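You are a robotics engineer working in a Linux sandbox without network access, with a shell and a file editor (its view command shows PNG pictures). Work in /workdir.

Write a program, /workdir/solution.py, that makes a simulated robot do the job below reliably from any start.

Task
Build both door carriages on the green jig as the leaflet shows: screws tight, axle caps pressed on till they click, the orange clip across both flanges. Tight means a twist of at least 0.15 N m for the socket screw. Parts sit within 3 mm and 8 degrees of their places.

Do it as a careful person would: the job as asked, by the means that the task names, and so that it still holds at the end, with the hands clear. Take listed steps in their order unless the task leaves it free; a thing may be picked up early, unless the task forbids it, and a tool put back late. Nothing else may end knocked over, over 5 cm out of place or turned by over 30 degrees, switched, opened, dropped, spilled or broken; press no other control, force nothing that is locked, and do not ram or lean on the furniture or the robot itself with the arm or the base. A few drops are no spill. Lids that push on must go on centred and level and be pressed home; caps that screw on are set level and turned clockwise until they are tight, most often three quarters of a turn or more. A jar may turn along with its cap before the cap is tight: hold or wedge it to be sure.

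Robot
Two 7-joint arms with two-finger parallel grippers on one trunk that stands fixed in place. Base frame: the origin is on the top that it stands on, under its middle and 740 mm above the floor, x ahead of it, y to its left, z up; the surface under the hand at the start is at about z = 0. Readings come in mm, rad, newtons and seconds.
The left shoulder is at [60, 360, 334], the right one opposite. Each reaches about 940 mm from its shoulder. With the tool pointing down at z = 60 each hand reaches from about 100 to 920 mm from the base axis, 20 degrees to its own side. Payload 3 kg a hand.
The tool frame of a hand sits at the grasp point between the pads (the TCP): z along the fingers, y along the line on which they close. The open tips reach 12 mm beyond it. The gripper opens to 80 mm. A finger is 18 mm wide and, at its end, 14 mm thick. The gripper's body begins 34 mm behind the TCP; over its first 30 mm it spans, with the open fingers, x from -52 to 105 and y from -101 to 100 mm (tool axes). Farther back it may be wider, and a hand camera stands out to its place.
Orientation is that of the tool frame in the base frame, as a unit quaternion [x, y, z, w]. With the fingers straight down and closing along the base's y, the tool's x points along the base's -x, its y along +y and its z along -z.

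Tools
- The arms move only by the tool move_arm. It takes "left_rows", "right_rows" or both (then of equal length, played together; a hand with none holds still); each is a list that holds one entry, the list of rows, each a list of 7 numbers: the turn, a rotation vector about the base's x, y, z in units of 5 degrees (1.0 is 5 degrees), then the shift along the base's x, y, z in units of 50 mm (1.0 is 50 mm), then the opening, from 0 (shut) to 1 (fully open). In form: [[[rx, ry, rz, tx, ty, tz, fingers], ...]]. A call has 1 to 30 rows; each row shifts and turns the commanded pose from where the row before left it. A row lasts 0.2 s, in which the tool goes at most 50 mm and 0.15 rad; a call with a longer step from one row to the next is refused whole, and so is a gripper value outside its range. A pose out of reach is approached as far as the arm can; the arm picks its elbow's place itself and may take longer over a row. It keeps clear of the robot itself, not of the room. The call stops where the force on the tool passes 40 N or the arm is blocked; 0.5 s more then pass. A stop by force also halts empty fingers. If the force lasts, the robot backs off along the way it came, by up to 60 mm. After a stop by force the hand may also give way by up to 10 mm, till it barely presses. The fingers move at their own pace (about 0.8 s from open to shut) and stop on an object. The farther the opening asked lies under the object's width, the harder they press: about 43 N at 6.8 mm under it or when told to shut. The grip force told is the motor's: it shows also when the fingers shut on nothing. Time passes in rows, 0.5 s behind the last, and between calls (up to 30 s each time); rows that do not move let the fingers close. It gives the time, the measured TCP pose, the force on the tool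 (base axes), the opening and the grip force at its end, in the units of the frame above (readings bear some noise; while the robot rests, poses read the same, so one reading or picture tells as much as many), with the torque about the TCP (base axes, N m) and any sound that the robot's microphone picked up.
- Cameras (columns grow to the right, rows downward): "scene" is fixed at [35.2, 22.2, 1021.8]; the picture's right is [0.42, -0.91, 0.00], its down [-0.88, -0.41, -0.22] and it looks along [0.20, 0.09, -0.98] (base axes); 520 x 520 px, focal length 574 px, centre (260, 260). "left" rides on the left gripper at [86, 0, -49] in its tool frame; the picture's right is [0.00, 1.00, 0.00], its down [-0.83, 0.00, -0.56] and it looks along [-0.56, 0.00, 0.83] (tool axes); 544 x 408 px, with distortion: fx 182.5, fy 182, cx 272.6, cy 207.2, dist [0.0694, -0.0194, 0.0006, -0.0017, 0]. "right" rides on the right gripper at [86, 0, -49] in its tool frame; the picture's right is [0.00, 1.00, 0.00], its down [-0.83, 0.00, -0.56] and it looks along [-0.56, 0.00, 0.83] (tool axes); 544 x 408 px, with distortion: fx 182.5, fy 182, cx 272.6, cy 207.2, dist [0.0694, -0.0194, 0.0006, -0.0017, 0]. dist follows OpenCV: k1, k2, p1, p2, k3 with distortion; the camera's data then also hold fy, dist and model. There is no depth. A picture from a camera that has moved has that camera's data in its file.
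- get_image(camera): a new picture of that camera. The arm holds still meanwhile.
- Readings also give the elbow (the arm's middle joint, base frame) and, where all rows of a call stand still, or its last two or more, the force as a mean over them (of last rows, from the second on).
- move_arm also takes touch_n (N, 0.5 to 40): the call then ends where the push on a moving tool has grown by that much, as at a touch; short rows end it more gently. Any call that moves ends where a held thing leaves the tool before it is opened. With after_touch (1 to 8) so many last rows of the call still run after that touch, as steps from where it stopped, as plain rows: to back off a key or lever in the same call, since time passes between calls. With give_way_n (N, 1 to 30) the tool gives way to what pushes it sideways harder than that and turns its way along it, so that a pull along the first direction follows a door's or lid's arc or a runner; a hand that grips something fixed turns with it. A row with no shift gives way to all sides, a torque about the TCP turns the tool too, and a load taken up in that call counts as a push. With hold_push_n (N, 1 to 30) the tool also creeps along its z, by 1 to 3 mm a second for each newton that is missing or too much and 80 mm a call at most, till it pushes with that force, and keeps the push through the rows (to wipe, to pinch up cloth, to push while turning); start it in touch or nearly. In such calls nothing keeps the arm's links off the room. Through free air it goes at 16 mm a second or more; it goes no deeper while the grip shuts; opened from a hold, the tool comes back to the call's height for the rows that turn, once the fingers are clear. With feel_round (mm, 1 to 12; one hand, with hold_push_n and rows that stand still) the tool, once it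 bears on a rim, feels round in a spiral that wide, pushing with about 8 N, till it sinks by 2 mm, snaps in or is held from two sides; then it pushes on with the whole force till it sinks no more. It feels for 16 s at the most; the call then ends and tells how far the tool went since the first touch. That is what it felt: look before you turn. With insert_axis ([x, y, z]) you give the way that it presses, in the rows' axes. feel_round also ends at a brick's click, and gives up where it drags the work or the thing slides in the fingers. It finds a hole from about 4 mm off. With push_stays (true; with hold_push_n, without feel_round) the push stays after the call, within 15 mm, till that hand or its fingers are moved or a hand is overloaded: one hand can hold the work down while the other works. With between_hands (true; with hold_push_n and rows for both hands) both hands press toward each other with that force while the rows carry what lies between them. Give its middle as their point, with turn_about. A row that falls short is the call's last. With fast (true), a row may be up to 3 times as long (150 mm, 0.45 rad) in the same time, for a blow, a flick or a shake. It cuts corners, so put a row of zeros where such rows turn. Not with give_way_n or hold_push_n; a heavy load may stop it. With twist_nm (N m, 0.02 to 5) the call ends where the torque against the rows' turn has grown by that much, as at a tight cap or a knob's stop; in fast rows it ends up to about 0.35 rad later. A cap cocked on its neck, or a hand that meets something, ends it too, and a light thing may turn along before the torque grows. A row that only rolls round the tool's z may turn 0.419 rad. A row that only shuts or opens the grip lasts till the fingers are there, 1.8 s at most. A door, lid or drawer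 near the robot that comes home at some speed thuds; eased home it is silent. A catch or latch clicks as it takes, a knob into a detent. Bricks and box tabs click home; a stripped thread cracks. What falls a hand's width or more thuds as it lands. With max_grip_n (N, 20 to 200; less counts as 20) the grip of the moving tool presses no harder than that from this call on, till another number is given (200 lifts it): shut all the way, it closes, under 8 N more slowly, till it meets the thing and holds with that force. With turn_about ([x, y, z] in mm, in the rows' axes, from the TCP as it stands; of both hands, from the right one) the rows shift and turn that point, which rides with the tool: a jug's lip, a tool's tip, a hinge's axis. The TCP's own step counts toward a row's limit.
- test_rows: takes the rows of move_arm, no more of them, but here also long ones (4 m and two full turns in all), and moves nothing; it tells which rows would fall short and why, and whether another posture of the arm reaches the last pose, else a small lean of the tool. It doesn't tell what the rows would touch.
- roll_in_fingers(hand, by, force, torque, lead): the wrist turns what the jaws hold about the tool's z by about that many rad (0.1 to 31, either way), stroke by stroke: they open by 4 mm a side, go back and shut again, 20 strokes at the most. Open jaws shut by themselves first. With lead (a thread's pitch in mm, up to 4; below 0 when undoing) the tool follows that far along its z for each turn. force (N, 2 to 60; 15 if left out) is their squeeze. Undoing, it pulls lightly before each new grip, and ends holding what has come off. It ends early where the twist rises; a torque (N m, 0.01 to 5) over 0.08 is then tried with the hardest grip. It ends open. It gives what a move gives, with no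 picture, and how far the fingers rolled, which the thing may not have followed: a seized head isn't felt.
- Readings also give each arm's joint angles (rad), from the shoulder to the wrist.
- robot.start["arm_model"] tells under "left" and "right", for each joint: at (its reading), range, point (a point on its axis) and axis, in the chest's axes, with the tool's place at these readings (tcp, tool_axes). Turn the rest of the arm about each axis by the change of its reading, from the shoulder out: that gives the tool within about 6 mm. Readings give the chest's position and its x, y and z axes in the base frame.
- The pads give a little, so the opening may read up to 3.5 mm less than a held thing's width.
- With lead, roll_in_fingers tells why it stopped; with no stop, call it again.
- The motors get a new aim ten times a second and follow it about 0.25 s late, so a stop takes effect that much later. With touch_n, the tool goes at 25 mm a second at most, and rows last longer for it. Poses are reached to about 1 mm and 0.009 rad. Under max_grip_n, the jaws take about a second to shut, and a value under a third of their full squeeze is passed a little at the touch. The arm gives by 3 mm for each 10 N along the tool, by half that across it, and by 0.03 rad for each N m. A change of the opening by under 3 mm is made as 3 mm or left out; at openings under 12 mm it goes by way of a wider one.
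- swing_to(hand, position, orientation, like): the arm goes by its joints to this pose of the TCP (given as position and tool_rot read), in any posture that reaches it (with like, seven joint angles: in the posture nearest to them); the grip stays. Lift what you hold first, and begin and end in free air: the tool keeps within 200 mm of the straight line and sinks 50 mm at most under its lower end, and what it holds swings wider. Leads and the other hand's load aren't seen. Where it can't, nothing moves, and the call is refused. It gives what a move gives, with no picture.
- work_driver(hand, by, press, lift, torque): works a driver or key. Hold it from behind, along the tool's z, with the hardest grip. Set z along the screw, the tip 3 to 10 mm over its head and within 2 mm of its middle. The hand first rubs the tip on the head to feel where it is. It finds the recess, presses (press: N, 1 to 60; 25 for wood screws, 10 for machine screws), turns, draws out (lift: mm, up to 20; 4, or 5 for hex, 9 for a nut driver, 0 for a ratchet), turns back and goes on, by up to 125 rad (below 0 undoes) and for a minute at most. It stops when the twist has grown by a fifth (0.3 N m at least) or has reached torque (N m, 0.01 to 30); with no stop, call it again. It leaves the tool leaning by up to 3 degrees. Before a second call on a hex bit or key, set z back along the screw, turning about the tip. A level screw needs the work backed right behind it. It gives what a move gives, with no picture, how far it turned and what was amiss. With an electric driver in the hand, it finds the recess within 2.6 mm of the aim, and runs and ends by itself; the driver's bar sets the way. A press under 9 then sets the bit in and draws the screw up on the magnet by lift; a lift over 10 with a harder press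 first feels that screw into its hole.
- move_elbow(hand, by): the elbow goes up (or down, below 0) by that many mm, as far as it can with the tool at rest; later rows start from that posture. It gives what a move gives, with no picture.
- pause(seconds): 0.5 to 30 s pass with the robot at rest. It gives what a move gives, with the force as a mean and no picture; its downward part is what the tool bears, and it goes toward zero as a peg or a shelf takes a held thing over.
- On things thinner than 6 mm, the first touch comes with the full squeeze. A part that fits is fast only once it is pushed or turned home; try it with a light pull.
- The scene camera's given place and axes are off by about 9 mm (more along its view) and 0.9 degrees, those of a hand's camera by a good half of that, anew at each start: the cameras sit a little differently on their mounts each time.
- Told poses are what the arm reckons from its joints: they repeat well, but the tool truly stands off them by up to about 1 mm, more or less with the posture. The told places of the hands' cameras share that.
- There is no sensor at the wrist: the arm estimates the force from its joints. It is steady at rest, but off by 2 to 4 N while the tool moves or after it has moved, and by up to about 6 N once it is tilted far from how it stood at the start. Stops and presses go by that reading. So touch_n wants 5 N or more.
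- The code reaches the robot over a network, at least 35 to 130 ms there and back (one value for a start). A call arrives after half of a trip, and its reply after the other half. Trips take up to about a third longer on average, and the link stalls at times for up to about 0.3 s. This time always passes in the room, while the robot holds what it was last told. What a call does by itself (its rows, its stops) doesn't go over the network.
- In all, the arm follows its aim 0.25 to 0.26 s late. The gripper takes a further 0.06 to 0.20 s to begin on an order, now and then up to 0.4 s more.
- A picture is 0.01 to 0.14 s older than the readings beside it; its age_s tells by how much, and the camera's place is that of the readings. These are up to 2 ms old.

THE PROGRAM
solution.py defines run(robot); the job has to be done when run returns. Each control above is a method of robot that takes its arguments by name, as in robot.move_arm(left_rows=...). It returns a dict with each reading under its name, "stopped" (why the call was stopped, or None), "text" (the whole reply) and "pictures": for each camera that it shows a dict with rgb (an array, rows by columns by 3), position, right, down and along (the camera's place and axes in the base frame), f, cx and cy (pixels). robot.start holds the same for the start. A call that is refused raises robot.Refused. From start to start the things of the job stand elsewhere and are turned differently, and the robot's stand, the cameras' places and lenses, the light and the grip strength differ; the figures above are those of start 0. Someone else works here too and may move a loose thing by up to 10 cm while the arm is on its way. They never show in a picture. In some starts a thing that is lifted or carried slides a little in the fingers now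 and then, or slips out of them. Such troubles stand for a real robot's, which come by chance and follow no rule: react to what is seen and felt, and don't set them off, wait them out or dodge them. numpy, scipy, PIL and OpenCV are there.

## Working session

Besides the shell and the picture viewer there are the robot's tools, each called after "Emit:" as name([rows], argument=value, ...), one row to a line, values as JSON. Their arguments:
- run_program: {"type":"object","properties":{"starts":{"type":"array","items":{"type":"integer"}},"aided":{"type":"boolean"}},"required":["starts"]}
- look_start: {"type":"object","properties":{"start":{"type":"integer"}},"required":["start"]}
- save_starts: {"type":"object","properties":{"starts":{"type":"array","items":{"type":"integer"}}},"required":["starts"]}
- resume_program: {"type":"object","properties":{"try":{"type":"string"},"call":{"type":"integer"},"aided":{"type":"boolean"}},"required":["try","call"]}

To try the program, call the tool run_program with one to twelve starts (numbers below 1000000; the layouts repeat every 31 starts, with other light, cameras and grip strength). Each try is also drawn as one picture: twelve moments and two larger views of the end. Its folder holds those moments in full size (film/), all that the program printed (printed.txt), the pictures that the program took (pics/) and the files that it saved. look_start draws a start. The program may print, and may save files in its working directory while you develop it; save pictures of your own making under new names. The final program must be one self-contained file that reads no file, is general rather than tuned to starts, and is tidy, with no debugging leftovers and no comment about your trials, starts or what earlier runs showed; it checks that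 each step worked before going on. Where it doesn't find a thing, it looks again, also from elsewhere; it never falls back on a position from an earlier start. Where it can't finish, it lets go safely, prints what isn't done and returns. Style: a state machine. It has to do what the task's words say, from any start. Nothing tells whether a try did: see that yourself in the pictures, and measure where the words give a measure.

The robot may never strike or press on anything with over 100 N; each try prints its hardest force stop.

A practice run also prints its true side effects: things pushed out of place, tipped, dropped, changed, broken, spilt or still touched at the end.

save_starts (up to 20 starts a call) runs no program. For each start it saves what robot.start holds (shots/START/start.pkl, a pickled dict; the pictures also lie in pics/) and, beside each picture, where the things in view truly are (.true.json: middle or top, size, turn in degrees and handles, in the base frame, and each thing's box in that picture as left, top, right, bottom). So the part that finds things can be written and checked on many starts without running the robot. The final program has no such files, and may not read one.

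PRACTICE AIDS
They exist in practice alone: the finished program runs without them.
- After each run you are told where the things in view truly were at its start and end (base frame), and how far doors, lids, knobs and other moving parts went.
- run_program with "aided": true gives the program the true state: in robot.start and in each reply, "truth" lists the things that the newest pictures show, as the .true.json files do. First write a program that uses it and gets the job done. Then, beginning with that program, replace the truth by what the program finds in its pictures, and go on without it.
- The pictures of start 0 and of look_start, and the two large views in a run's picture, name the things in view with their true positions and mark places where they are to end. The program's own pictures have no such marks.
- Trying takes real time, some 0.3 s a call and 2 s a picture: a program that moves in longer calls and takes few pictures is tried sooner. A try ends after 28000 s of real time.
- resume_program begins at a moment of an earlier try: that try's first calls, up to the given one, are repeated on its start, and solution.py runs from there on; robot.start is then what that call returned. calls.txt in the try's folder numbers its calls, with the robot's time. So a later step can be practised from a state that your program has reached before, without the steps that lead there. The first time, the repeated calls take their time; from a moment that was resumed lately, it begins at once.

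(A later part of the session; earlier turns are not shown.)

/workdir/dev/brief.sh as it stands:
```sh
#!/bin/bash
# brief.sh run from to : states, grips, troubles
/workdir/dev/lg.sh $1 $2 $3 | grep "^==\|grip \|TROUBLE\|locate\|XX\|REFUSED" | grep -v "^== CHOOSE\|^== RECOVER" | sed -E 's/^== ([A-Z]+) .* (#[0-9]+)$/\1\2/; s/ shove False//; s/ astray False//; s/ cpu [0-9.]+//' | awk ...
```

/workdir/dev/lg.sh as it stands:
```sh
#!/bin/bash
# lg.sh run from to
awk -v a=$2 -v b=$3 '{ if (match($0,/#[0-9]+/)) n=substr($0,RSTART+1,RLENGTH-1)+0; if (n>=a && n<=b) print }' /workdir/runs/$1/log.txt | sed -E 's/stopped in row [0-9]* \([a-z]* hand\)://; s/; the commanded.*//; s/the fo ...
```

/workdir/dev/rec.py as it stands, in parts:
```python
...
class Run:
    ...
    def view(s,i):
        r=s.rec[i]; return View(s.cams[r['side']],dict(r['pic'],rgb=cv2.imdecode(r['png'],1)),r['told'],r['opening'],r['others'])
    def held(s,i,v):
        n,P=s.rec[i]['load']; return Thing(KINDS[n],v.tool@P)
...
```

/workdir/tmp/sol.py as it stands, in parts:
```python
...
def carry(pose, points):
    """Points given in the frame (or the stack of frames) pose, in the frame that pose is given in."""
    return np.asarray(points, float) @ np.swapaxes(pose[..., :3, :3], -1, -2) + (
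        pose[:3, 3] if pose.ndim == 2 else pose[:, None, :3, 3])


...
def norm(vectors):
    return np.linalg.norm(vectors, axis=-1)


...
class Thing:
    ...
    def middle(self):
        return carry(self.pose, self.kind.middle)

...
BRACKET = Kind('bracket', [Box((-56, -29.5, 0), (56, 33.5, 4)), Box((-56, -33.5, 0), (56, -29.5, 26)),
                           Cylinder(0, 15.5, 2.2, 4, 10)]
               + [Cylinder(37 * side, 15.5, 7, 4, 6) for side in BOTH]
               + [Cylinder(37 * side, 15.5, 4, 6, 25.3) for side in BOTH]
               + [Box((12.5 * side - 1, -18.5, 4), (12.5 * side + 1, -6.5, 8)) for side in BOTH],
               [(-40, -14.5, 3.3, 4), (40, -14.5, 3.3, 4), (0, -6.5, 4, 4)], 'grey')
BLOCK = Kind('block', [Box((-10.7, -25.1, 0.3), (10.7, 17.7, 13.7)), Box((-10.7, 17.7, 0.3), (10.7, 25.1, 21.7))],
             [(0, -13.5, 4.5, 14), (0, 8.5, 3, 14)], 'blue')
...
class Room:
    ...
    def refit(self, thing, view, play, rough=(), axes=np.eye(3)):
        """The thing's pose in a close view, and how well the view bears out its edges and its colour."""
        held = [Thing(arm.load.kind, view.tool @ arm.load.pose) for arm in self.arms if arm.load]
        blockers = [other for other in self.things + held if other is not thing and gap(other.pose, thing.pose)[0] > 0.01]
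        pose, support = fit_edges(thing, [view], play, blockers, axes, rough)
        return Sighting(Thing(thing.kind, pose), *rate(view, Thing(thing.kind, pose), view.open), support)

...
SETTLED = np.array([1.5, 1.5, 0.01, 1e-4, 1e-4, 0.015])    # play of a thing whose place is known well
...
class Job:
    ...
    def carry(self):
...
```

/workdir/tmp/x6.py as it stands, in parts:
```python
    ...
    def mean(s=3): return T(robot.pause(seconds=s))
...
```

```bash
cd /workdir; cat src/20_shapes.py src/40_sight.py
```

```text
# ---------------------------------------------------------------------------------------------- shapes

class Box:
    """A box along the axes of its part."""

    def __init__(self, low, high):
        self.low, self.high = np.array(low, float), np.array(high, float)
        points, tangents = [], []
        for axis in range(3):
            count = int(np.clip((self.high - self.low)[axis] / 3, 2, 16))
            others = [(axis + 1) % 3, (axis + 2) % 3]
            for corner in itertools.product(*np.c_[self.low, self.high][others]):
                edge = np.empty((count, 3))
                edge[:, axis] = np.linspace(self.low[axis], self.high[axis], 2 * count + 1)[1::2]
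                edge[:, others] = corner
                points.append(edge)
                tangents.append(np.tile(np.eye(3)[axis], (count, 1)))
        self.outline = np.vstack(points), np.vstack(tangents)
        self.corners = np.array(list(itertools.product(*np.c_[self.low, self.high])))

    def edges(self, eye):
        """Points on the edges, and the edges' directions there."""
        return self.outline

    def distance(self, points):
        beyond = np.abs(points - (self.low + self.high) / 2) - (self.high - self.low) / 2
        return norm(np.maximum(beyond, 0)) + np.minimum(beyond.max(-1), 0)

    def hides(self, points, eye):
        """Which of the points the shape hides from the eye."""
        rays = eye - points + 1e-9
        first, second = (self.low + 0.05 - points) / rays, (self.high - 0.05 - points) / rays
        enter, leave = np.minimum(first, second).max(1), np.maximum(first, second).min(1)
        return (enter < leave) & (leave > 0) & (enter < 1)


class Cylinder:
    """A cylinder along the z axis of its part."""

    def __init__(self, x, y, radius, bottom, top):
        self.centre, self.radius, self.bottom, self.top = np.array([x, y], float), radius, bottom, top
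        angles = np.linspace(0, 2 * np.pi, 4 * int(np.clip(radius * 0.8, 3, 8)), endpoint=False)
        self.spokes = np.c_[np.cos(angles), np.sin(angles)]
        self.corners = np.vstack([self.rim(bottom)[0], self.rim(top)[0]])

    def rim(self, height):
        level = np.zeros(len(self.spokes))
        return (np.c_[self.centre + self.radius * self.spokes, level + height],
                np.c_[-self.spokes[:, 1], self.spokes[:, 0], level])

    def edges(self, eye):
        toward = eye[:2] - self.centre
        spread = np.arccos(min(self.radius / max(norm(toward), 1e-6), 1))
        heights = np.linspace(self.bottom, self.top, 2 * int(np.clip((self.top - self.bottom) / 2, 1, 8)) + 1)[1::2]
        pieces = [self.rim(self.bottom), self.rim(self.top)]
        for angle in np.arctan2(toward[1], toward[0]) + np.array([spread, -spread]):
            foot = self.centre + self.radius * np.array([np.cos(angle), np.sin(angle)])
            pieces.append((np.c_[np.tile(foot, (len(heights), 1)), heights], np.tile(UP, (len(heights), 1))))
        return tuple(np.vstack(column) for column in zip(*pieces))

    def distance(self, points):
        across = norm(points[..., :2] - self.centre) - self.radius
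        along = np.abs(points[..., 2] - (self.bottom + self.top) / 2) - (self.top - self.bottom) / 2
        return np.hypot(np.maximum(across, 0), np.maximum(along, 0)) + np.minimum(np.maximum(across, along), 0)

    def hides(self, points, eye):
        rays, offsets = eye - points + 1e-9, points[:, :2] - self.centre
        a, b = (rays[:, :2] ** 2).sum(1), (offsets * rays[:, :2]).sum(1)
        square = b * b - a * ((offsets ** 2).sum(1) - (self.radius - 0.05) ** 2)
        root = np.sqrt(np.maximum(square, 0))
        first = (self.bottom + 0.05 - points[:, 2]) / rays[:, 2]
        second = (self.top - 0.05 - points[:, 2]) / rays[:, 2]
        enter = np.maximum((-b - root) / a, np.minimum(first, second))
        leave = np.minimum((-b + root) / a, np.maximum(first, second))
        return (square > 0) & (enter < leave) & (leave > 0) & (enter < 1)


class Kind:
    """What a thing is made of: solids, and rings (x, y, radius, height) that show on its faces."""

    def __init__(self, name, solids, rings=(), colour=None, period=360, margin=0.0, rest=LEVEL, hollow=None):
        self.name, self.solids, self.colour, self.margin = name, solids, colour, margin
        self.rest = rest                        # how it usually lies on a level top
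        self.hollow = hollow                    # points in an opening of its underside, and points on the rim around it
        self.period = period                    # the turn about its z after which it looks the same; 0 if round
        self.rings = [Cylinder(x, y, radius, z, z).rim(z) for x, y, radius, z in rings]
        self.corners = np.vstack([solid.corners for solid in solids])
        self.middle = (self.corners.min(0) + self.corners.max(0)) / 2
        self.radius, self.size = norm(self.corners - self.middle).max(), np.ptp(self.corners, axis=0)
        self.skin = np.vstack([solid.edges(self.middle + 1000)[0] for solid in solids])

    def distance(self, points):
        return np.min([solid.distance(points) for solid in self.solids], 0) - self.margin


@dataclass(eq=False)
class Thing:
    kind: Kind
    pose: np.ndarray
    doubt: float = 0.0                          # how far off the pose may be, in mm
    checked: bool = True                        # whether it is known how it lies
    astray: np.ndarray = None                   # its pose over the top under it, unless it lies in its usual way

    @property
    def lie(self):
        return self.kind.rest if self.astray is None else self.astray

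    @property
    def ground(self):
        """The frame of the top under it."""
        return self.pose @ inverse(self.lie)

    @property
    def middle(self):
        return carry(self.pose, self.kind.middle)

    @property
    def skin(self):
        return carry(self.pose, self.kind.skin)

    def distance(self, points):
        return self.kind.distance(carry(inverse(self.pose), points))

    def hides(self, points, eye):
        """Which of the points it hides from the eye."""
        local = carry(inverse(self.pose), np.vstack([points, eye]))
        return np.any([solid.hides(local[:-1], local[-1]) for solid in self.kind.solids], 0)

# ----------------------------------------------------------------------------------------------- sight

ON_TOP = np.array([4.0, 4.0, 0.01, 1e-4, 1e-4, 0.15])      # play in mm and rad of a thing that rests on a level top
ANYHOW = np.array([4.0, 4.0, 4.0, 0.25, 0.25, 0.25])       # the same for a part that may lie in any way


def ramp(values, none, full):
    return np.clip((values - none) / (full - none), 0, 1)


def sort_colours(view):
    """For each colour of the job, how well each pixel fits it (0 to 1), judged against the bare table."""
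    red, yellow = view.hues
    bare = (np.abs(red) < 0.06) & (np.abs(yellow) < 0.06) & (view.open > 0)
    light = view.smooth.max(2)
    light /= np.median(light[bare]) if bare.sum() > 3000 else 160
    blue, green = ramp(yellow, -0.3, -0.46), ramp(red - yellow, -0.1, -0.24) * ramp(red, -0.14, -0.3)
    crimson = ramp(0.35 * red - yellow, -0.02, 0.06)
    plain = (1 - blue) * (1 - green) * ramp(red, 0.45, 0.3)
    return {'blue': blue, 'green': green, 'paper': ramp(red + yellow, -0.06, -0.16),
            'red': ramp(red, 0.18, 0.48) * crimson * ramp(light, 0.2, 0.3),
            'orange': ramp(red, 0.17, 0.31) * (1 - crimson) * ramp(light, 0.2, 0.3),
            'wood': ramp(red + yellow, 0.03, 0.1),
            'grey': ramp(red + yellow, -0.08, -0.24) * plain * ramp(light, 0.2, 0.35),
            'black': ramp(light, 0.55, 0.3) * np.maximum(plain, ramp(light, 0.2, 0.12))}


def cover(view, things, margin=0):
    """Mask of the pixels that the things take up, and of margin pixels around them."""
    mask = np.zeros_like(view.open)
    for thing in things:
        for solid in thing.kind.solids:
            points = carry(thing.pose, np.vstack([solid.corners, solid.edges(np.full(3, 1000.0))[0]]))
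            points = points[view.depth(points) > 10]
            if len(points):
                view.paint(mask, points)
    return cv2.dilate(mask, np.ones((2 * margin + 1,) * 2))


class Window:
    """A square piece of a picture, scaled so that outlines of one kind of thing are cheap to try in it."""

    def __init__(self, view, kind, colour, usable, middle, slack):
        self.view, self.kind = view, kind
        radius = 1.1 * norm(view.project(middle + kind.radius * ROUND) - view.project(middle)).max()
        self.scale = min(26 / radius, 2.0)
        self.rim = int(np.ceil(max(3, 2.5 * self.scale)))
        self.half, self.slack = int(radius * self.scale) + self.rim + 1, int(slack * self.scale) + 1
        self.centre = view.project(middle)
        warp = np.c_[np.eye(2) * self.scale, self.half + self.slack - self.centre * self.scale]
        size = (2 * (self.half + self.slack) + 1,) * 2
        self.known = cv2.warpAffine(np.float32(usable), warp, size)
        self.votes = cv2.warpAffine((2 * colour - 1) * usable, warp, size)

    def stencil(self, pose):
        """Weights that are positive inside the thing's outline and negative on a band around it."""
        inside = np.zeros((2 * self.half + 1,) * 2, np.uint8)
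        pixels = (self.view.project(carry(pose, self.kind.corners)) - self.centre) * self.scale + self.half
        ends = np.cumsum([len(solid.corners) for solid in self.kind.solids])[:-1]
        for piece in np.split(np.round(pixels * 8).astype(np.int32), ends):
            cv2.fillConvexPoly(inside, cv2.convexHull(piece), 1, shift=3)
        band = cv2.dilate(inside, cv2.getStructuringElement(cv2.MORPH_ELLIPSE, (2 * self.rim + 1,) * 2)) - inside
        return np.float32(inside / max(inside.sum(), 1) - band / max(band.sum(), 1)) / 2

    def scores(self, pose):
        """The score of the outline at each place in the window."""
        return cv2.matchTemplate(self.votes, self.stencil(pose), cv2.TM_CCORR)

    def places(self, points):
        """Rows and columns of those scores that have the middle of the window's thing at the points."""
        places = np.round((self.view.project(points) - self.centre) * self.scale).clip(-self.slack, self.slack)
        return tuple(places.astype(int).T[::-1] + self.slack)

    def slide(self, pose):
        """The best score of the outline anywhere in the window, and the pixel that the thing's middle is then at."""
        _, best, _, place = cv2.minMaxLoc(self.scores(pose))
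        return best, self.view.project(carry(pose, self.kind.middle)) + (np.array(place) - self.slack) / self.scale

    def rate(self, pose):
        """How well the colour fills the outline and ends at it (1 at best), and the share of it that is in view."""
        stencil, inner = self.stencil(pose), slice(self.slack, -self.slack)
        shown = (np.abs(stencil) * self.known[inner, inner]).sum()
        return (stencil * self.votes[inner, inner]).sum() / max(shown, 0.2), shown


ROUND = unit(np.array([way for way in itertools.product((-1, 0, 1), repeat=3) if any(way)], float))


def rate(view, thing, usable):
    return Window(view, thing.kind, view.colour(thing.kind.colour), usable, thing.middle, 0).rate(thing.pose)


def search(view, kind, colour, usable, spot, slack):
    """Poses, near the spot of the thing's middle, at which its outline best fits the colour; one for each half turn."""
    def posed(middle, yaw):
        pose = frame(yaw=yaw) @ kind.rest
        return shifted(pose, middle - carry(pose, kind.middle))

    window, period = Window(view, kind, colour, usable, spot, slack), 360 if kind is SCREW else kind.period
    yaws = np.arange(0, period, 15.0) if period else np.zeros(1)
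    results = [window.slide(posed(spot, yaw)) for yaw in yaws]
    best = int(np.argmax([score for score, _ in results]))
    if results[best][0] < 0.3:
        return []
    middle = view.land(results[best][1], spot[2])[0]
    window = Window(view, kind, colour, usable, middle, 4 + slack / 6)
    poses = []
    for flip in (0, 180) if period == 360 else (0,):
        near = yaws[best] + flip + (np.arange(-16, 17, 4.0) if period else np.zeros(1))
        (_, pixel), yaw = max(((window.slide(posed(middle, yaw)), yaw) for yaw in near), key=lambda pair: pair[0][0])
        poses.append(posed(view.land(pixel, spot[2])[0], yaw))
    return poses


def visible_edges(view, thing, blockers):
    """Points on the thing's edges that the view shows, and the edges' directions, in the thing's frame."""
    eye = carry(inverse(thing.pose), view.eye)
    pieces = [solid.edges(eye) for solid in thing.kind.solids] + thing.kind.rings
    points, tangents = (np.vstack(column) for column in zip(*pieces))
    world = carry(thing.pose, points)
    shown = view.shows(world) & ~thing.hides(world, view.eye)
    sight = unit(thing.middle - view.eye)
    for other in blockers:
        if norm(np.cross(other.middle - view.eye, sight)) < other.kind.radius + thing.kind.radius:
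            shown &= ~other.hides(world, view.eye)
    return points[shown], tangents[shown]


def find_edges(view, pixels, normals, reach):
    """How far along each normal the nearest strong edge of the picture lies, and a weight for it."""
    steps = np.arange(-reach - 0.75, reach + 0.76, 0.25)
    line = pixels[:, None] + steps[:, None] * normals[:, None]
    beside = normals[:, None, ::-1] * [-0.8, 0.8]
    profile = sum(cv2.remap(view.smooth, np.float32(line + beside * side), None, cv2.INTER_CUBIC) for side in BOTH) / 2
    slope, steps = norm(profile[:, 4:] - profile[:, :-4]), steps[2:-2]
    inner = slope[:, 1:-1]
    crests = inner * (inner >= slope[:, :-2]) * (inner >= slope[:, 2:])
    best, every = np.argmax(np.sqrt(crests) * np.exp(-0.7 * (steps[1:-1] / reach) ** 2), 1), np.arange(len(pixels))
    offsets = steps[best + 1] + 0.25 * peak(*(slope[every, best + k] for k in range(3))).clip(-1, 1)
    shade = np.maximum(170 / (profile.mean((1, 2)) + 60), 1)
    return offsets, ramp(crests[every, best] * shade, 6, 26)


def find_outline(view, thing, pixels, normals, reach):
    """How far along each normal the thing's colour ends, and a weight that is 0 off its outline."""
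    def read(image, steps):
        return cv2.remap(image, np.float32(pixels[:, None] + steps[:, None] * normals[:, None]), None, cv2.INTER_LINEAR)

    steps = np.arange(-reach - 1.5, reach + 1.51, 0.25)
    outward = np.round(read(np.float32(cover(view, [thing])), np.array([-1.8, 1.8])) @ [1, -1])
    sums = np.cumsum(read(2 * view.colour(thing.kind.colour) - 1, steps) * outward[:, None], 1)
    best, top = np.argmax(sums - 0.05 * np.abs(steps), 1), sums.max(1)
    return steps[best] + 0.125, ramp(np.minimum(top, top - sums[:, -1]), 0.5, 4)


def fit_edges(thing, views, play, blockers=(), axes=np.eye(3), rough=(), fine=(2.5, 1.5, 1.5)):
    """Moves the thing, within its play along and about the axes, until its edges lie on those in the views.

    It looks for the outline of its colour within the rough reaches (pixels), then for all its edges within the
    fine ones.  Gives the pose and the share of the edges that the pictures bear out.
    """
    pose, moved, support = thing.pose, np.zeros(6), 0.0
    for stage, reach in enumerate([*rough, *fine]):
        if stage in (0, len(rough)):
            seen = [(view, *visible_edges(view, Thing(thing.kind, pose), blockers)) for view in views]
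            seen = [entry for entry in seen if len(entry[1]) > 5]
        if not seen:
            return pose, 0.0
        middle, rows = carry(pose, thing.kind.middle), []
        for view, points, tangents in seen:
            world = carry(pose, points)
            ways = np.stack([tangents @ pose[:3, :3].T, *(np.broadcast_to(axis, world.shape) for axis in axes.T),
                             *(np.cross(axis, world - middle) for axis in axes.T)])
            pixels = view.project(world)
            flow = (view.project(world + 1e-3 * ways) - pixels) / 1e-3
            normals = unit(flow[0])[:, ::-1] * [-1, 1]
            found = (find_outline(view, Thing(thing.kind, pose), pixels, normals, reach) if stage < len(rough)
                     else find_edges(view, pixels, normals, reach))
            rows.append(((flow[1:] * normals).sum(2).T, *found))
        slopes, offsets, strengths = (np.concatenate(column) for column in zip(*rows))
        step = np.zeros(6)
        for _ in range(4):
            weights = strengths / (1 + ((offsets - slopes @ step) / (0.35 * reach)) ** 2)
            step = np.linalg.solve((slopes.T * weights) @ slopes + np.diag(play ** -2.0),
                                   (slopes.T * weights) @ offsets - moved / play ** 2)
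        turn = Rotation.from_rotvec(axes @ step[3:]).as_matrix()
        pose, moved = rigid(middle + axes @ step[:3] - turn @ middle, turn) @ pose, moved + step
        support = np.mean(strengths * np.exp(-((offsets - slopes @ step) / 0.8) ** 2))
    return pose, support


@dataclass
class Sighting:
    thing: Thing
    outline: float                              # how well the colour fits the outline
    shown: float                                # the share of the outline that is in view
    support: float                              # the share of the edges that the picture bears out

    @property
    def score(self):
        return self.outline + self.support

    @property
    def sound(self):
        return self.outline > 0.5 and self.shown > 0.55 and self.score > 0.9 and self.thing.doubt < 15


def blobs(mask):
    """The pixels of each patch of a mask."""
    _, labels, stats, _ = cv2.connectedComponentsWithStats(mask)
    return [np.argwhere(labels == label)[:, ::-1] for label in 1 + np.flatnonzero(stats[1:, cv2.CC_STAT_AREA] > 12)]


def blob_spot(view, kind, pixels, ground, least):
    """Where the middle of a thing that shows at these pixels would be; None if they cannot show such a thing."""
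    spot = view.land(pixels.mean(0), ground(view, pixels.mean(0)) + carry(kind.rest, kind.middle)[2])[0]
    reach = norm(spot - view.eye)
    area = np.prod(np.sort(kind.size)[1:]) * (view.lens[0, 0] / max(view.depth(spot), 1)) ** 2
    return spot if reach < 470 and view.eye[2] - spot[2] > 0.33 * reach and least < len(pixels) / area < 5 else None


def spot_things(view, kind, usable, ground, blockers=()):
    """All things of a kind that the view shows lying in their usual way."""
    colour, usable, found = view.colour(kind.colour), usable.copy(), []
    for pixels in blobs(cv2.morphologyEx(np.uint8(colour > 0.5) & usable, cv2.MORPH_CLOSE, np.ones((3, 3)))):
        for _ in range(3):
            best, floor, spot = None, ground(view, pixels.mean(0)), blob_spot(view, kind, pixels, ground, 0.15)
            if spot is None:
                break
            for pose in search(view, kind, colour, usable, spot, np.ptp(pixels, axis=0).max() / 2.5):
                pose, support = fit_edges(Thing(kind, pose), [view], ON_TOP, blockers, rough=(8, 4))
                outline, shown = rate(view, Thing(kind, pose), usable)
                thing = Thing(kind, pose, (norm(spot - view.eye) / 200 / max(shown * min(2 * support, 1), 0.1)) ** 2)
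                if ground(view, view.project(thing.middle)) == floor and (not best or outline + support > best.score):
                    best = Sighting(thing, outline, shown, support)
            if best is None or best.outline < 0.3 or best.shown < 0.4:
                break
            found.append(best)
            usable &= 1 - cover(view, [best.thing], 1)
            pixels = pixels[usable[pixels[:, 1], pixels[:, 0]] > 0]
            if len(pixels) < 12:
                break
    return found


def rank_turns(kind, sights, middle, reach, step):
    """For turns of all sorts, the pose near the middle whose outline best fits the colour; the best first."""
    grid = middle + np.stack(np.meshgrid(*[np.arange(-reach, reach + 0.1, step)] * 3), -1).reshape(-1, 3)
    grid = grid[grid[:, 2] > 0.3 * kind.size.min()]
    windows = [Window(view, kind, colour, usable, middle, 1.6 * reach * view.lens[0, 0] / norm(middle - view.eye))
               for view, colour, usable in sights]
    places, found = [window.places(grid) for window in windows], []
    pitches = range(0, 61, 15) if kind is BRACKET else range(0, 181, 30)
    for pitch, yaw, spin in itertools.product(pitches, range(0, 360, 15), range(0, kind.period or 1, 90)):
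        if pitch % 180 or spin == 0 and yaw < max(kind.period, 1):
            turn = frame(yaw=yaw, pitch=pitch) @ frame(yaw=spin) @ frame(*-kind.middle)
            scores = sum(window.scores(shifted(turn, middle))[place] for window, place in zip(windows, places))
            found.append((scores.max(), shifted(turn, grid[scores.argmax()])))
    return [pose for _, pose in sorted(found, key=lambda entry: -entry[0])]


def wrong_way_up(thing, views):
    """How far (0 to 1) the views fail to show a dark opening in the thing's underside, or show one on its top."""
    doubts = []
    for view in views if thing.kind.hollow else []:
        facing = unit(thing.middle - view.eye) @ thing.pose[:3, 2]
        face = thing.pose @ frame(z=thing.kind.size[2] * (facing < 0))
        inner, rim = (view.sample(view.smooth, carry(face, points))[:, 0].mean() + 5 for points in thing.kind.hollow)
        dark = ramp(1 - inner / rim, 0.05, 0.3)
        doubts.append(ramp(abs(facing), 0.1, 0.45) * (dark if facing < 0 else 1 - dark))
    return sum(doubts) / len(views)


def locate(kind, sights, spot, blockers):
    """A part that lies in any way near the spot, from sights (view, colour, usable pixels) of it from several sides."""
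    def fitted(pose):
        pose, support = fit_edges(Thing(kind, pose), views, ANYHOW, blockers, rough=() if kind is WHEEL else (4,),
                                  fine=(3, 2, 1.5, 1.5))
        thing = Thing(kind, pose)
        outline, shown = np.mean([Window(view, kind, colour, usable, thing.middle, 0).rate(pose)
                                  for view, colour, usable in sights], 0)
        return Sighting(thing, outline, shown, support * (1 - wrong_way_up(thing, views)))

    views, starts = [view for view, _, _ in sights], []
    rough = rank_turns(kind, sights, spot * [1, 1, 0] + 27 * UP, 27, 3)[0]
    axes = slice(0 if kind.period else 2, 3)
    for pose in rank_turns(kind, sights, carry(rough, kind.middle), 6, 1.5):
        if len(starts) < (16 if kind.period else 40) and all(np.abs(pose - other)[:3, axes].max() > 0.35 for other in starts):
            starts.append(pose)
    found = sorted(map(fitted, starts), key=lambda seen: -seen.score)[:3]
    if kind is not BRACKET:
        flips = [frame(*kind.middle, roll=roll) @ frame(*-kind.middle) for roll in (0, 90, 180, 270)]
        found += [fitted(seen.thing.pose @ flip) for seen in found for flip in flips]
    return max(found, key=lambda seen: seen.score)


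def settled(thing, right=False):
    """A part with the way that it lies worked out: in its usual way on the table (or taken to fall so), or astray."""
    kind, pose = thing.kind, thing.pose
    if kind is WHEEL and pose[2, 2] < 0:
        pose = pose @ frame(z=kind.size[2], roll=180)
    if not kind.period:
        pose = pose @ frame(yaw=np.degrees(np.arctan2(-pose[2, 1], -pose[2, 0])))
    floor = max(thing.skin[:, 2].min(), 0)
    if right or floor < 3 and pose[2, :3] @ kind.rest[2, :3] > np.cos(np.radians(12 if kind.radius < 20 else 4)):
        usual = frame(yaw=heading(pose @ inverse(kind.rest))) @ kind.rest
        return Thing(kind, shifted(usual, (thing.middle - carry(usual, kind.middle)) * [1, 1, 0]), 0.5)
    return Thing(kind, pose, astray=shifted(pose, [*-thing.middle[:2], -floor]))
```

```bash
cd /workdir; for s in 10 9 0; do echo "=== $s"; dev/brief.sh 033_start$s 0 2000 | grep -n "locate\|TROUBLE\|XX forced" | cut -c1-170 | tail -22; done
```

```text
=== 10
25: !! TROUBLE the part left the fingers
27: locate screw [309.9,56.2,52.6] tilt 177 out 0.40 sup 0.53 shown 1.00 TRUE d=[0.1,-1.2,-17.6] yaw=18.0 tilt=0
29: locate screw [310.1,55.7,34.2] tilt 2 out 0.41 sup 0.69 shown 1.00 TRUE d=[-0.1,-0.7,0.8] yaw=18.0 tilt=0
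31: locate screw [310.4,55.9,34.2] tilt 0 out 0.40 sup 0.71 shown 1.00 TRUE d=[-0.4,-0.9,0.8] yaw=18.0 tilt=0
33: locate screw [47.4,705.1,58.8] tilt 142 out 0.18 sup 0.18 shown 1.00 TRUE d=[262.6,-650.1,-23.8] yaw=18.0 tilt=0
35: locate screw [423.7,935.3,11.4] tilt 111 out 0.13 sup 0.11 shown 1.00 TRUE d=[-113.7,-880.3,23.6] yaw=18.0 tilt=0
37: locate screw [288.9,123.7,51.2] tilt 29 out 0.26 sup 0.11 shown 0.74 TRUE d=[21.1,-68.7,-16.2] yaw=18.0 tilt=0
39: locate screw [286.6,-111.8,54.1] tilt 119 out 0.26 sup 0.23 shown 0.78 TRUE d=[23.4,166.8,-19.1] yaw=18.0 tilt=0
45: !! TROUBLE the screw in the block on the left bracket did not go down
47: locate screw [165.1,-50.7,5.4] tilt 78 out 0.73 sup 0.64 shown 1.00 TRUE d=[-0.1,-0.3,-0.4] yaw=-95.0 tilt=79
50: !! TROUBLE the screw in the block on the left bracket does not sit in its place
52: locate screw [305.5,59.7,34.3] tilt 2 out 0.53 sup 0.66 shown 0.98 TRUE d=[-0.5,-0.7,0.7] yaw=18.0 tilt=0
54: locate screw [286.9,-75.9,20.2] tilt 61 out 0.07 sup 0.28 shown 1.00 TRUE d=[18.1,134.9,14.8] yaw=18.0 tilt=0
56: locate screw [313.3,60.6,40.4] tilt 63 out 0.50 sup 0.44 shown 0.60 TRUE d=[-8.3,-1.6,-5.4] yaw=18.0 tilt=0
59: locate screw [151.3,-59.8,5.5] tilt 80 out 0.75 sup 0.61 shown 1.00 TRUE d=[-0.3,-0.2,-0.5] yaw=65.0 tilt=79
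62: !! TROUBLE the right arm fell short
64: !! TROUBLE the right arm fell short
66: !! TROUBLE  the force on the tool passed its limit at 40 N (the readings are from after the stop)
68: !! TROUBLE the right arm fell short
70: !! TROUBLE the right arm fell short
72: !! TROUBLE  the force on the tool passed its limit at 40 N (the readings are from after the stop)
74: !! TROUBLE the right arm fell short
=== 9
108: locate cap [303.3,229.6,28.3] tilt 178 out 0.70 sup 0.76 shown 1.00 TRUE d=[0.7,0.4,-0.3] yaw=-7.0 tilt=180
109: !! TROUBLE no way to take a cap
111: locate cap [303.5,229.7,28.3] tilt 178 out 0.75 sup 0.79 shown 1.00 TRUE d=[0.5,0.3,-0.3] yaw=-7.0 tilt=180
112: !! TROUBLE no way to take a cap
114: locate cap [303.4,229.8,28.3] tilt 177 out 0.69 sup 0.74 shown 1.00 TRUE d=[0.6,0.2,-0.3] yaw=-7.0 tilt=180
115: !! TROUBLE no way to take a cap
117: locate cap [303.3,229.7,28.2] tilt 178 out 0.70 sup 0.79 shown 1.00 TRUE d=[0.7,0.3,-0.2] yaw=-7.0 tilt=180
118: !! TROUBLE no way to take a cap
120: locate cap [303.4,229.6,28.5] tilt 179 out 0.77 sup 0.81 shown 1.00 TRUE d=[0.6,0.4,-0.5] yaw=-7.0 tilt=180
121: !! TROUBLE no way to take a cap
123: locate cap [303.4,229.8,28.2] tilt 178 out 0.71 sup 0.79 shown 1.00 TRUE d=[0.6,0.2,-0.2] yaw=-7.0 tilt=180
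124: !! TROUBLE no way to take a cap
126: locate cap [303.5,229.7,28.2] tilt 179 out 0.76 sup 0.81 shown 1.00 TRUE d=[0.5,0.3,-0.2] yaw=-7.0 tilt=180
127: !! TROUBLE no way to take a cap
129: locate cap [303.5,229.7,28.4] tilt 178 out 0.70 sup 0.75 shown 1.00 TRUE d=[0.5,0.3,-0.4] yaw=-7.0 tilt=180
130: !! TROUBLE no way to take a cap
132: locate cap [303.2,229.7,28.3] tilt 177 out 0.70 sup 0.75 shown 1.00 TRUE d=[0.8,0.3,-0.3] yaw=-7.0 tilt=180
133: !! TROUBLE no way to take a cap
135: locate cap [303.2,229.9,28.2] tilt 177 out 0.68 sup 0.74 shown 1.00 TRUE d=[0.8,0.1,-0.2] yaw=-7.0 tilt=180
136: !! TROUBLE no way to take a cap
138: locate cap [303.4,229.6,28.1] tilt 179 out 0.76 sup 0.82 shown 1.00 TRUE d=[0.6,0.4,-0.1] yaw=-7.0 tilt=180
139: !! TROUBLE no way to take a cap
=== 0
8: !! TROUBLE the left arm fell short
10: locate wheel [218.9,103.8,20.1] tilt 93 out 0.16 sup 0.36 shown 1.00 TRUE d=[-87.9,-42.8,-14.1] yaw=108.0 tilt=0
12: !! TROUBLE no clear way for the right arm
14: !! TROUBLE no clear way for the right arm
16: !! TROUBLE no clear way for the right arm
18: !! TROUBLE no clear way for the right arm
20: !! TROUBLE no clear way for the right arm
22: !! TROUBLE no clear way for the right arm
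24: !! TROUBLE no clear way for the right arm
26: !! TROUBLE no clear way for the right arm
28: !! TROUBLE no clear way for the right arm
30: !! TROUBLE no clear way for the right arm
32: !! TROUBLE no clear way for the right arm
34: !! TROUBLE no clear way for the right arm
36: !! TROUBLE no clear way for the right arm
```

```bash
cd /workdir; cat tmp/t24.py; cat tmp/t25.py; cat tmp/ed.py; cat dev/data.py | head -40; cat tmp/sol.py | head -5; cat src/30_camera.py | sed -n 1,110p
```

```text
import sys; sys.path.insert(0,'/workdir/dev')
from rec import *
from collections import defaultdict
D=defaultdict(list)
for name in ['032_start2','032_start3','032_start4','032_start7','032_start11','033_start5','033_start6','033_start1']:
    R=Run(name)
    for i,r in enumerate(R.rec):
        if r['state'] not in('CHECK','REVIEW','INSPECT','TIGHTEN') or r['load']: continue
        room,arms=R.room(i); places=lay_out(room.jig); F=dict(r['fitted']); room.fitted=[]
        for p in places:
            if p.name in F: p.part=Thing(p.kind,F[p.name]); room.fitted.append(p.part)
        v=None
        for k,p in enumerate(places):
            if not all(c.part for c,_ in p.anchors): continue
            if p.kind is CAP and not places[k-4].part: continue
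            cur=r['state']=='CHECK' and p.name==r['place']
            th=p.part or Thing(p.kind,p.seat)
            if v is None: v=R.view(i)
            if norm(th.middle-v.eye)>190 or not v.shows(th.middle[None])[0]: continue
            if r['state']=='INSPECT' and p.name==r['place']: continue
            s=room.refit(th,v,SETTLED)
            pts,_=visible_edges(v,th,[t for t in room.things if t is not th])
            top=th.kind.solids[1 if th.kind is SCREW else 0]; c=top.corners.mean(0)
            inner=carry(s.thing.pose,c+(pts-c)*0.8); fill=v.sample(v.colour(th.kind.colour),inner).mean() if len(pts) else 0
            D[p.kind.name,'cur' if cur else 'full' if p.part else 'empty'].append((s.support,s.outline,fill,gap(s.thing.pose,th.pose)[0],len(pts)))
np.set_printoptions(precision=2)
for k in sorted(D):
    a=np.array(D[k]); print(k,len(a),'sup',np.percentile(a[:,0],[0,5,50,95,100]),'out',np.percentile(a[:,1],[0,50,100]),'fill',np.percentile(a[:,2],[0,5,50,95,100]),'gap',a[:,3].max().round(1))
pickle.dump(dict(D),open('tmp/seat.pkl','wb'))
import sys; sys.path.insert(0,'/workdir/dev')
from rec import *
import re
from collections import defaultdict
D=defaultdict(list)
for name in ['032_start2','032_start3','032_start4','032_start7','032_start11','033_start5','033_start6','033_start1','033_start9','033_start10']:
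    R=Run(name)
    for i,r in enumerate(R.rec[:-1]):
        if r['state']!='PICK' or not R.rec[i+1]['load']: continue
        room,arms=R.room(i); v=R.view(i); n,P=R.rec[i+1]['load']; th=Thing(KINDS[n],v.tool@P)
        s=room.refit(th,v,STEADY); pts,_=visible_edges(v,th,room.things)
        top=th.kind.solids[1 if th.kind is SCREW else 0]; c=top.corners.mean(0)
        fill=v.sample(v.colour(th.kind.colour),carry(s.thing.pose,c+(pts-c)*0.8)).mean()
        D[n].append((s.support,s.outline,fill,len(pts)))
        if s.support<0.35 or fill<0.5: print(name,r['n'],n,np.round(D[n][-1],2).tolist())
np.set_printoptions(precision=2)
for k in sorted(D):
    a=np.array(D[k]); print(k,len(a),*[np.percentile(a[:,j],[0,5,50,100]) for j in range(4)])
def sub(f,a,b,n=1):
    f='/workdir/src/'+f if '/' not in f else f
    s=open(f).read(); assert s.count(a)>=1,(f,a); open(f,'w').write(s.replace(a,b,n))
def cut(f,a,b,new):
    """replace from a up to (not including) b; b None = end"""
    f='/workdir/src/'+f if '/' not in f else f
    s=open(f).read(); i=s.index(a); j=len(s) if b is None else s.index(b,i+1); open(f,'w').write(s[:i]+new+s[j:])
import pickle,numpy as np,glob,sys,cv2,time
def load(*names):
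    g={}
    src=''.join(open(f).read() for f in sorted(glob.glob('/workdir/src/*.py')) if not names or any(n in f for n in names))
    open('/workdir/tmp/sol.py','w').write(src); sys.path.insert(0,'/workdir/tmp'); import sol; return sol
def survey(k):
    st,L=pickle.load(open(f'/workdir/runs/022_start{k}/survey.pkl','rb'))
    T={}
    for h,o,r in L:
        for t in o['truth']: T[(t['name'],tuple(t['centre']))]=t
    return st,L,list(T.values())
def grid(ims,cols,fn='/workdir/tmp/a.png',rgb=True):
    ims=list(ims)
    while len(ims)%cols: ims.append(0*ims[0])
    im=np.vstack([np.hstack(ims[i:i+cols]) for i in range(0,len(ims),cols)])
    cv2.imwrite(fn,im[...,::-1] if rgb and im.ndim==3 else im)
def views_of(S,L,cams=None):
    cams=cams or {s:S.Camera() for s in('right','left')}
    V=[]
    for h,o,r in L:
        tool=S.rigid(r[h+'_position'],S.Rotation.from_quat(r[h+'_tool_rot']).as_matrix())
        v=S.View(cams[h],o['pictures'][h],tool,r[h+'_opening']); v.side=h; V.append(v)
    return cams,V
def calibrated(S,k):
    st,L,T=survey(k); out=pickle.load(open('/workdir/tmp/cal.pkl','rb'))
    cams={s:S.Camera() for s in('right','left')}
    for s,c in cams.items(): c.__dict__.update(out[k,s])
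    return st,views_of(S,L,cams)[1],T
def truth_things(S,T):
    K={'roller bracket':S.BRACKET,'anti-jump block':S.BLOCK,'door wheel':S.WHEEL,'pair clip':S.CLIP,'axle cap':S.CAP,'socket screw':S.SCREW,'hex key':S.KEY,'screw holder':S.HOLDER}
    out=[]
    for t in T:
        if t['name'] not in K: continue
        k=K[t['name']]; x,y,z=t['centre']
        if k is S.SCREW: P=S.frame(x,y,z)@S.frame(z=-13)
        else: P=S.frame(x,y,0 if k is S.KEY else t['foot_top_z'][0],t['yaw'])
        out.append(S.Thing(k,P))
    return out
"""Builds two sliding-door carriages on the green jig with a two-armed robot.

A state machine surveys the table with the hand cameras and then works through the leaflet: brackets,
blocks, screws, wheels, caps, clip.  Each part is looked at, picked, measured in the fingers, fitted by
touch and checked.  Lengths are in mm, forces in N, and poses are 4 x 4 matrices in the base frame.

# --------------------------------------------------------------------------------------------- cameras

EYE = np.array([86.0, 0.0, -49.0])              # the hand camera in the tool frame
PAD = np.array([-1.4, 46.0, 3.25])              # middle of the dark pad of a fully open finger, in the tool frame
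MOUNT_PLAY = np.array([6, 6, 9, 0.008, 0.008, 0.008])      # how far a camera may sit off its told place and axes
FINGER_PIECES = [np.array([(x * side, y, z) for x, y, z in piece for side in (-1, 1)], float) for piece in (
    [(8, 0.5, 11.5), (7, 14, 12), (9, 0.5, -6.5), (9, 16.5, -3)],
    [(9, 4, -7), (9, 17, -3), (11, 10, -24), (11, 26.5, -24)],
    [(11, 6, -23), (11, 26, -23), (11, 3, -36), (11, 27, -36)])]
BODY_EDGE = np.array([19.0, 0.0, -33.0])        # the gripper's body hides the picture from this point down


class Camera:
    """What has been learnt about one hand camera."""

    def __init__(self):
        self.offset = np.zeros(6)               # shift and turn from the told pose, in the camera's axes
        self.told_mount = None                  # the told camera in the told tool frame
        self.lag = np.zeros(3)                  # from the told places of the tool to those of the camera
        self.shift = np.zeros(3)                # from the camera's told places to those that both arms share
        self.fingers = np.eye(4)                # where the fingers truly are in the told tool frame
        self.tint = None                        # log(red / green) and log(green / blue) of the bare table

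    @property
    def mount(self):
        return mount_pose(self.offset)

    def calibrate(self, views):
        """Finds the camera's true mount from the finger pads and from flecks of the table seen in several views."""
        tools, told = np.array([view.told_tool for view in views]), np.array([view.told for view in views])
        terms = np.concatenate([np.tile(np.eye(3), (len(views), 1, 1)), tools[:, :3, :3]], 2).reshape(-1, 6)
        found = np.linalg.lstsq(np.vstack([terms, np.eye(6)[:3] / 2]), np.r_[(told - tools)[:, :3, 3].ravel(), 0, 0, 0])[0]
        turn = Rotation.from_matrix(np.swapaxes(tools[:, :3, :3], 1, 2) @ told[:, :3, :3]).mean()
        self.lag, self.told_mount = found[:3], rigid(found[3:], turn.as_matrix())
        pads = find_pads(views)
        self.adjust(views, pads, np.empty((0, 6)))
        spots = np.array([(x, y, 0) for x in range(80, 480, 8) for y in range(-440, 440, 8)], float)
        logs = np.log(np.vstack([view.sample(view.rgb, spots[view.shows(spots)]) for view in views]) + 1.0)
        self.tint = np.median(logs[:, :2] - logs[:, 1:], 0)
        for reach in (12, 4):
            self.adjust(views, pads, match_flecks(views, reach))

    def adjust(self, views, pads, matches):
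        told, first = np.array([view.told for view in views]), views[0]
        ends = [(told[matches[:, k].astype(int)], first.rays(matches[:, 2 + 2 * k:4 + 2 * k])) for k in (0, 1)]
        tool = inverse(self.told_mount)
        pad_rays = unit(first.rays(pads))

        def pads_off(offset):
            seen = carry(inverse(mount_pose(offset)) @ tool, [PAD * [1, -1, 1], PAD])
            return pad_rays * norm(seen)[:, None] - seen

        def misfit(offset):
            spots = []
            for poses, rays in ends:
                poses = poses @ mount_pose(offset)
                ways = np.einsum('nij,nj->ni', poses[:, :3, :3], rays)
                spots.append(poses[:, :2, 3] - ways[:, :2] * poses[:, 2:3, 3] / ways[:, 2:])
            return np.r_[(spots[0] - spots[1]).ravel(), 0.4 * pads_off(offset).ravel(), 0.3 * offset / MOUNT_PLAY]

        for loss in ('soft_l1', 'cauchy'):
            self.offset = least_squares(misfit, self.offset, loss=loss, f_scale=0.5, x_scale=MOUNT_PLAY).x
        self.fingers = frame(*pads_off(self.offset).mean(0) @ (inverse(self.mount) @ tool)[:3, :3])
        for view in views:
            view.remount()


def mount_pose(offset):
    return rigid(offset[:3], Rotation.from_rotvec(offset[3:]).as_matrix())


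class View:
    """One picture of a hand camera, with the pose of the tool that took it."""

    def __init__(self, camera, picture, told_tool, opening, others=()):
        self.camera, self.rgb, self.told_tool, self.opening = camera, np.asarray(picture['rgb']), told_tool, opening
        self.others = others                    # balls that cover the other arm
        axes = np.array([picture['right'], picture['down'], picture['along']], float).T
        self.told = rigid(picture['position'], Rotation.from_matrix(axes).as_matrix())
        self.lens = np.array([[picture['f'], 0, picture['cx'] - 0.5], [0, picture['fy'], picture['cy'] - 0.5],
                              [0, 0, 1.0]])
        self.distortion = np.array(picture['dist'], float)
        self.size = np.array(self.rgb.shape[1::-1])
        if camera.told_mount is None:
            camera.told_mount = inverse(told_tool) @ self.told
        self.remount()

    @cached_property
    def smooth(self):
        return cv2.GaussianBlur(np.float32(self.rgb), (0, 0), 0.6)

    @cached_property
    def hues(self):
        """How much redder than green, and how much greener than blue, each pixel is than the bare table."""
        logs = np.log(self.smooth + 3)
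        return np.moveaxis(logs[..., :2] - logs[..., 1:] - np.float32(self.camera.tint), 2, 0)

    @cached_property
    def colours(self):
        return {name: np.uint8(255 * fit) for name, fit in sort_colours(self).items()}

    def colour(self, name):
        return self.colours[name] / np.float32(255)

    def remount(self):
        self.pose = shifted(self.told @ self.camera.mount, self.camera.shift)
        self.tool = shifted(self.told @ inverse(self.camera.told_mount) @ self.camera.fingers, self.camera.shift)
        self.eye = self.pose[:3, 3]
        hand = np.zeros(self.rgb.shape[:2], np.uint8)
```

```bash
cd /workdir; cat > tmp/t26.py <<'E'
import sys; sys.path.insert(0,'/workdir/dev')
from rec import *
out=[]
for name in ['032_start2','032_start3','032_start4','032_start7','032_start8','032_start11','033_start5','033_start6','033_start1','033_start9']:
    R=Run(name); final=[t for r in R.rec for t in r['truth'] if t['name']=='socket screw' and t['tilt']<2 and t['centre'][2] in(35,31)]
    for i,r in enumerate(R.rec):
        if r['state']!='FIT' or not r['load'] or r['load'][0]!='screw': continue
        room,arms=R.room(i); v=R.view(i); held=R.held(i,v); th=R.true(i,held)
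        br=min([t for t in room.fitted if t.kind is BRACKET],key=lambda t:norm(t.middle-held.middle)); bl=min([t for t in room.fitted if t.kind is BLOCK],key=lambda t:norm(t.middle-held.middle))
        F=np.array([t['centre'][:2] for t in final]); F=F[norm(F-held.middle[:2])<10]
        if not len(F): continue
        true=F.mean(0); he=held.middle[:2]-th['centre'][:2]
        a=room.refit(bl,v,SETTLED); b=room.refit(br,v,SETTLED)
        e=[carry(a.thing.pose,[0,-13.5,0])[:2]-true-he, carry(b.thing.pose,[0,-6.5,0])[:2]-true-he, carry(br.pose,[0,-6.5,0])[:2]-true-he]
        out.append([norm(x) for x in e]); print(name,r['n'],*[x.round(1) for x in e],round(a.support,2),round(b.support,2),he.round(1))
print(np.sqrt((np.array(out)**2).mean(0)).round(2).tolist(),np.max(out,0))
E
python tmp/t26.py
```

```text
032_start2 207 [-0.1  0.9] [0.5 0.7] [-0.2  0.5] 0.41 0.53 [-0.6 -0.9]
032_start2 341 [0.1 1. ] [0.3 0.7] [-0.3  0.9] 0.47 0.64 [ 0.1 -1.2]
032_start3 170 [1.2 0. ] [-0.4  0.2] [ 0.5 -0.5] 0.43 0.48 [ 0.3 -0.3]
032_start3 301 [ 2.2 -0.6] [ 0.5 -0.6] [0.9 0.2] 0.46 0.47 [-0.  -0.5]
032_start4 185 [1.2 0.1] [-0.1  0. ] [0.3 0.3] 0.34 0.62 [-0.   1.1]
032_start4 297 [-0.5 -0.6] [ 0.2 -0.1] [0.1 0.5] 0.43 0.53 [0.  1.4]
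032_start7 190 [ 2.5 -0.3] [ 0.8 -0.6] [ 0.3 -0.4] 0.4 0.62 [-0.7  0.5]
032_start7 324 [0.3 0.8] [0.1 0.8] [-0.4  0.9] 0.52 0.61 [0.4 0.2]
032_start8 169 [1.6 1. ] [0.8 0.8] [0.2 0.9] 0.43 0.53 [-0.3 -1.5]
032_start8 273 [-0.7  0.4] [-0.9  0.3] [-0.5 -0.1] 0.38 0.45 [ 0.6 -0.9]
032_start11 201 [-1.  -0.1] [-0.3  0.2] [-0.5  0.1] 0.54 0.6 [-0.5 -0.2]
032_start11 343 [0.6 0.1] [-0.1  0. ] [ 0.  -0.2] 0.57 0.6 [-0.6  0.5]
033_start5 248 [-1.5 -0.2] [-0.9 -0.2] [-0.9 -0.6] 0.46 0.61 [ 0.3 -0.1]
033_start5 433 [-2.   0.2] [-0.2  0.5] [0.  0.2] 0.43 0.52 [-0.2 -0.4]
033_start6 402 [0.4 0.6] [0.5 0.3] [ 0.6 -0.3] 0.46 0.5 [ 0.1 -1.2]
033_start6 526 [ 1.2 -0.5] [-0.1 -0.1] [-0.5 -0.5] 0.57 0.65 [ 0.5 -0.4]
033_start1 268 [-1.  -0.7] [-0.2 -0.2] [0.6 0.2] 0.44 0.55 [-0.2 -0.5]
033_start1 403 [2.5 0.4] [0.1 0.6] [-0.2  0.4] 0.43 0.35 [-0.1 -0.7]
033_start9 300 [-1.1  0.5] [0.3 0.3] [0.3 0.2] 0.43 0.44 [-1.  -0.4]
033_start9 434 [-0.6  0.6] [-0.1  0.7] [-0.7  0.9] 0.4 0.49 [ 0.2 -1.1]
[1.45, 0.66, 0.69] [2.5 1.1 1.1]
```

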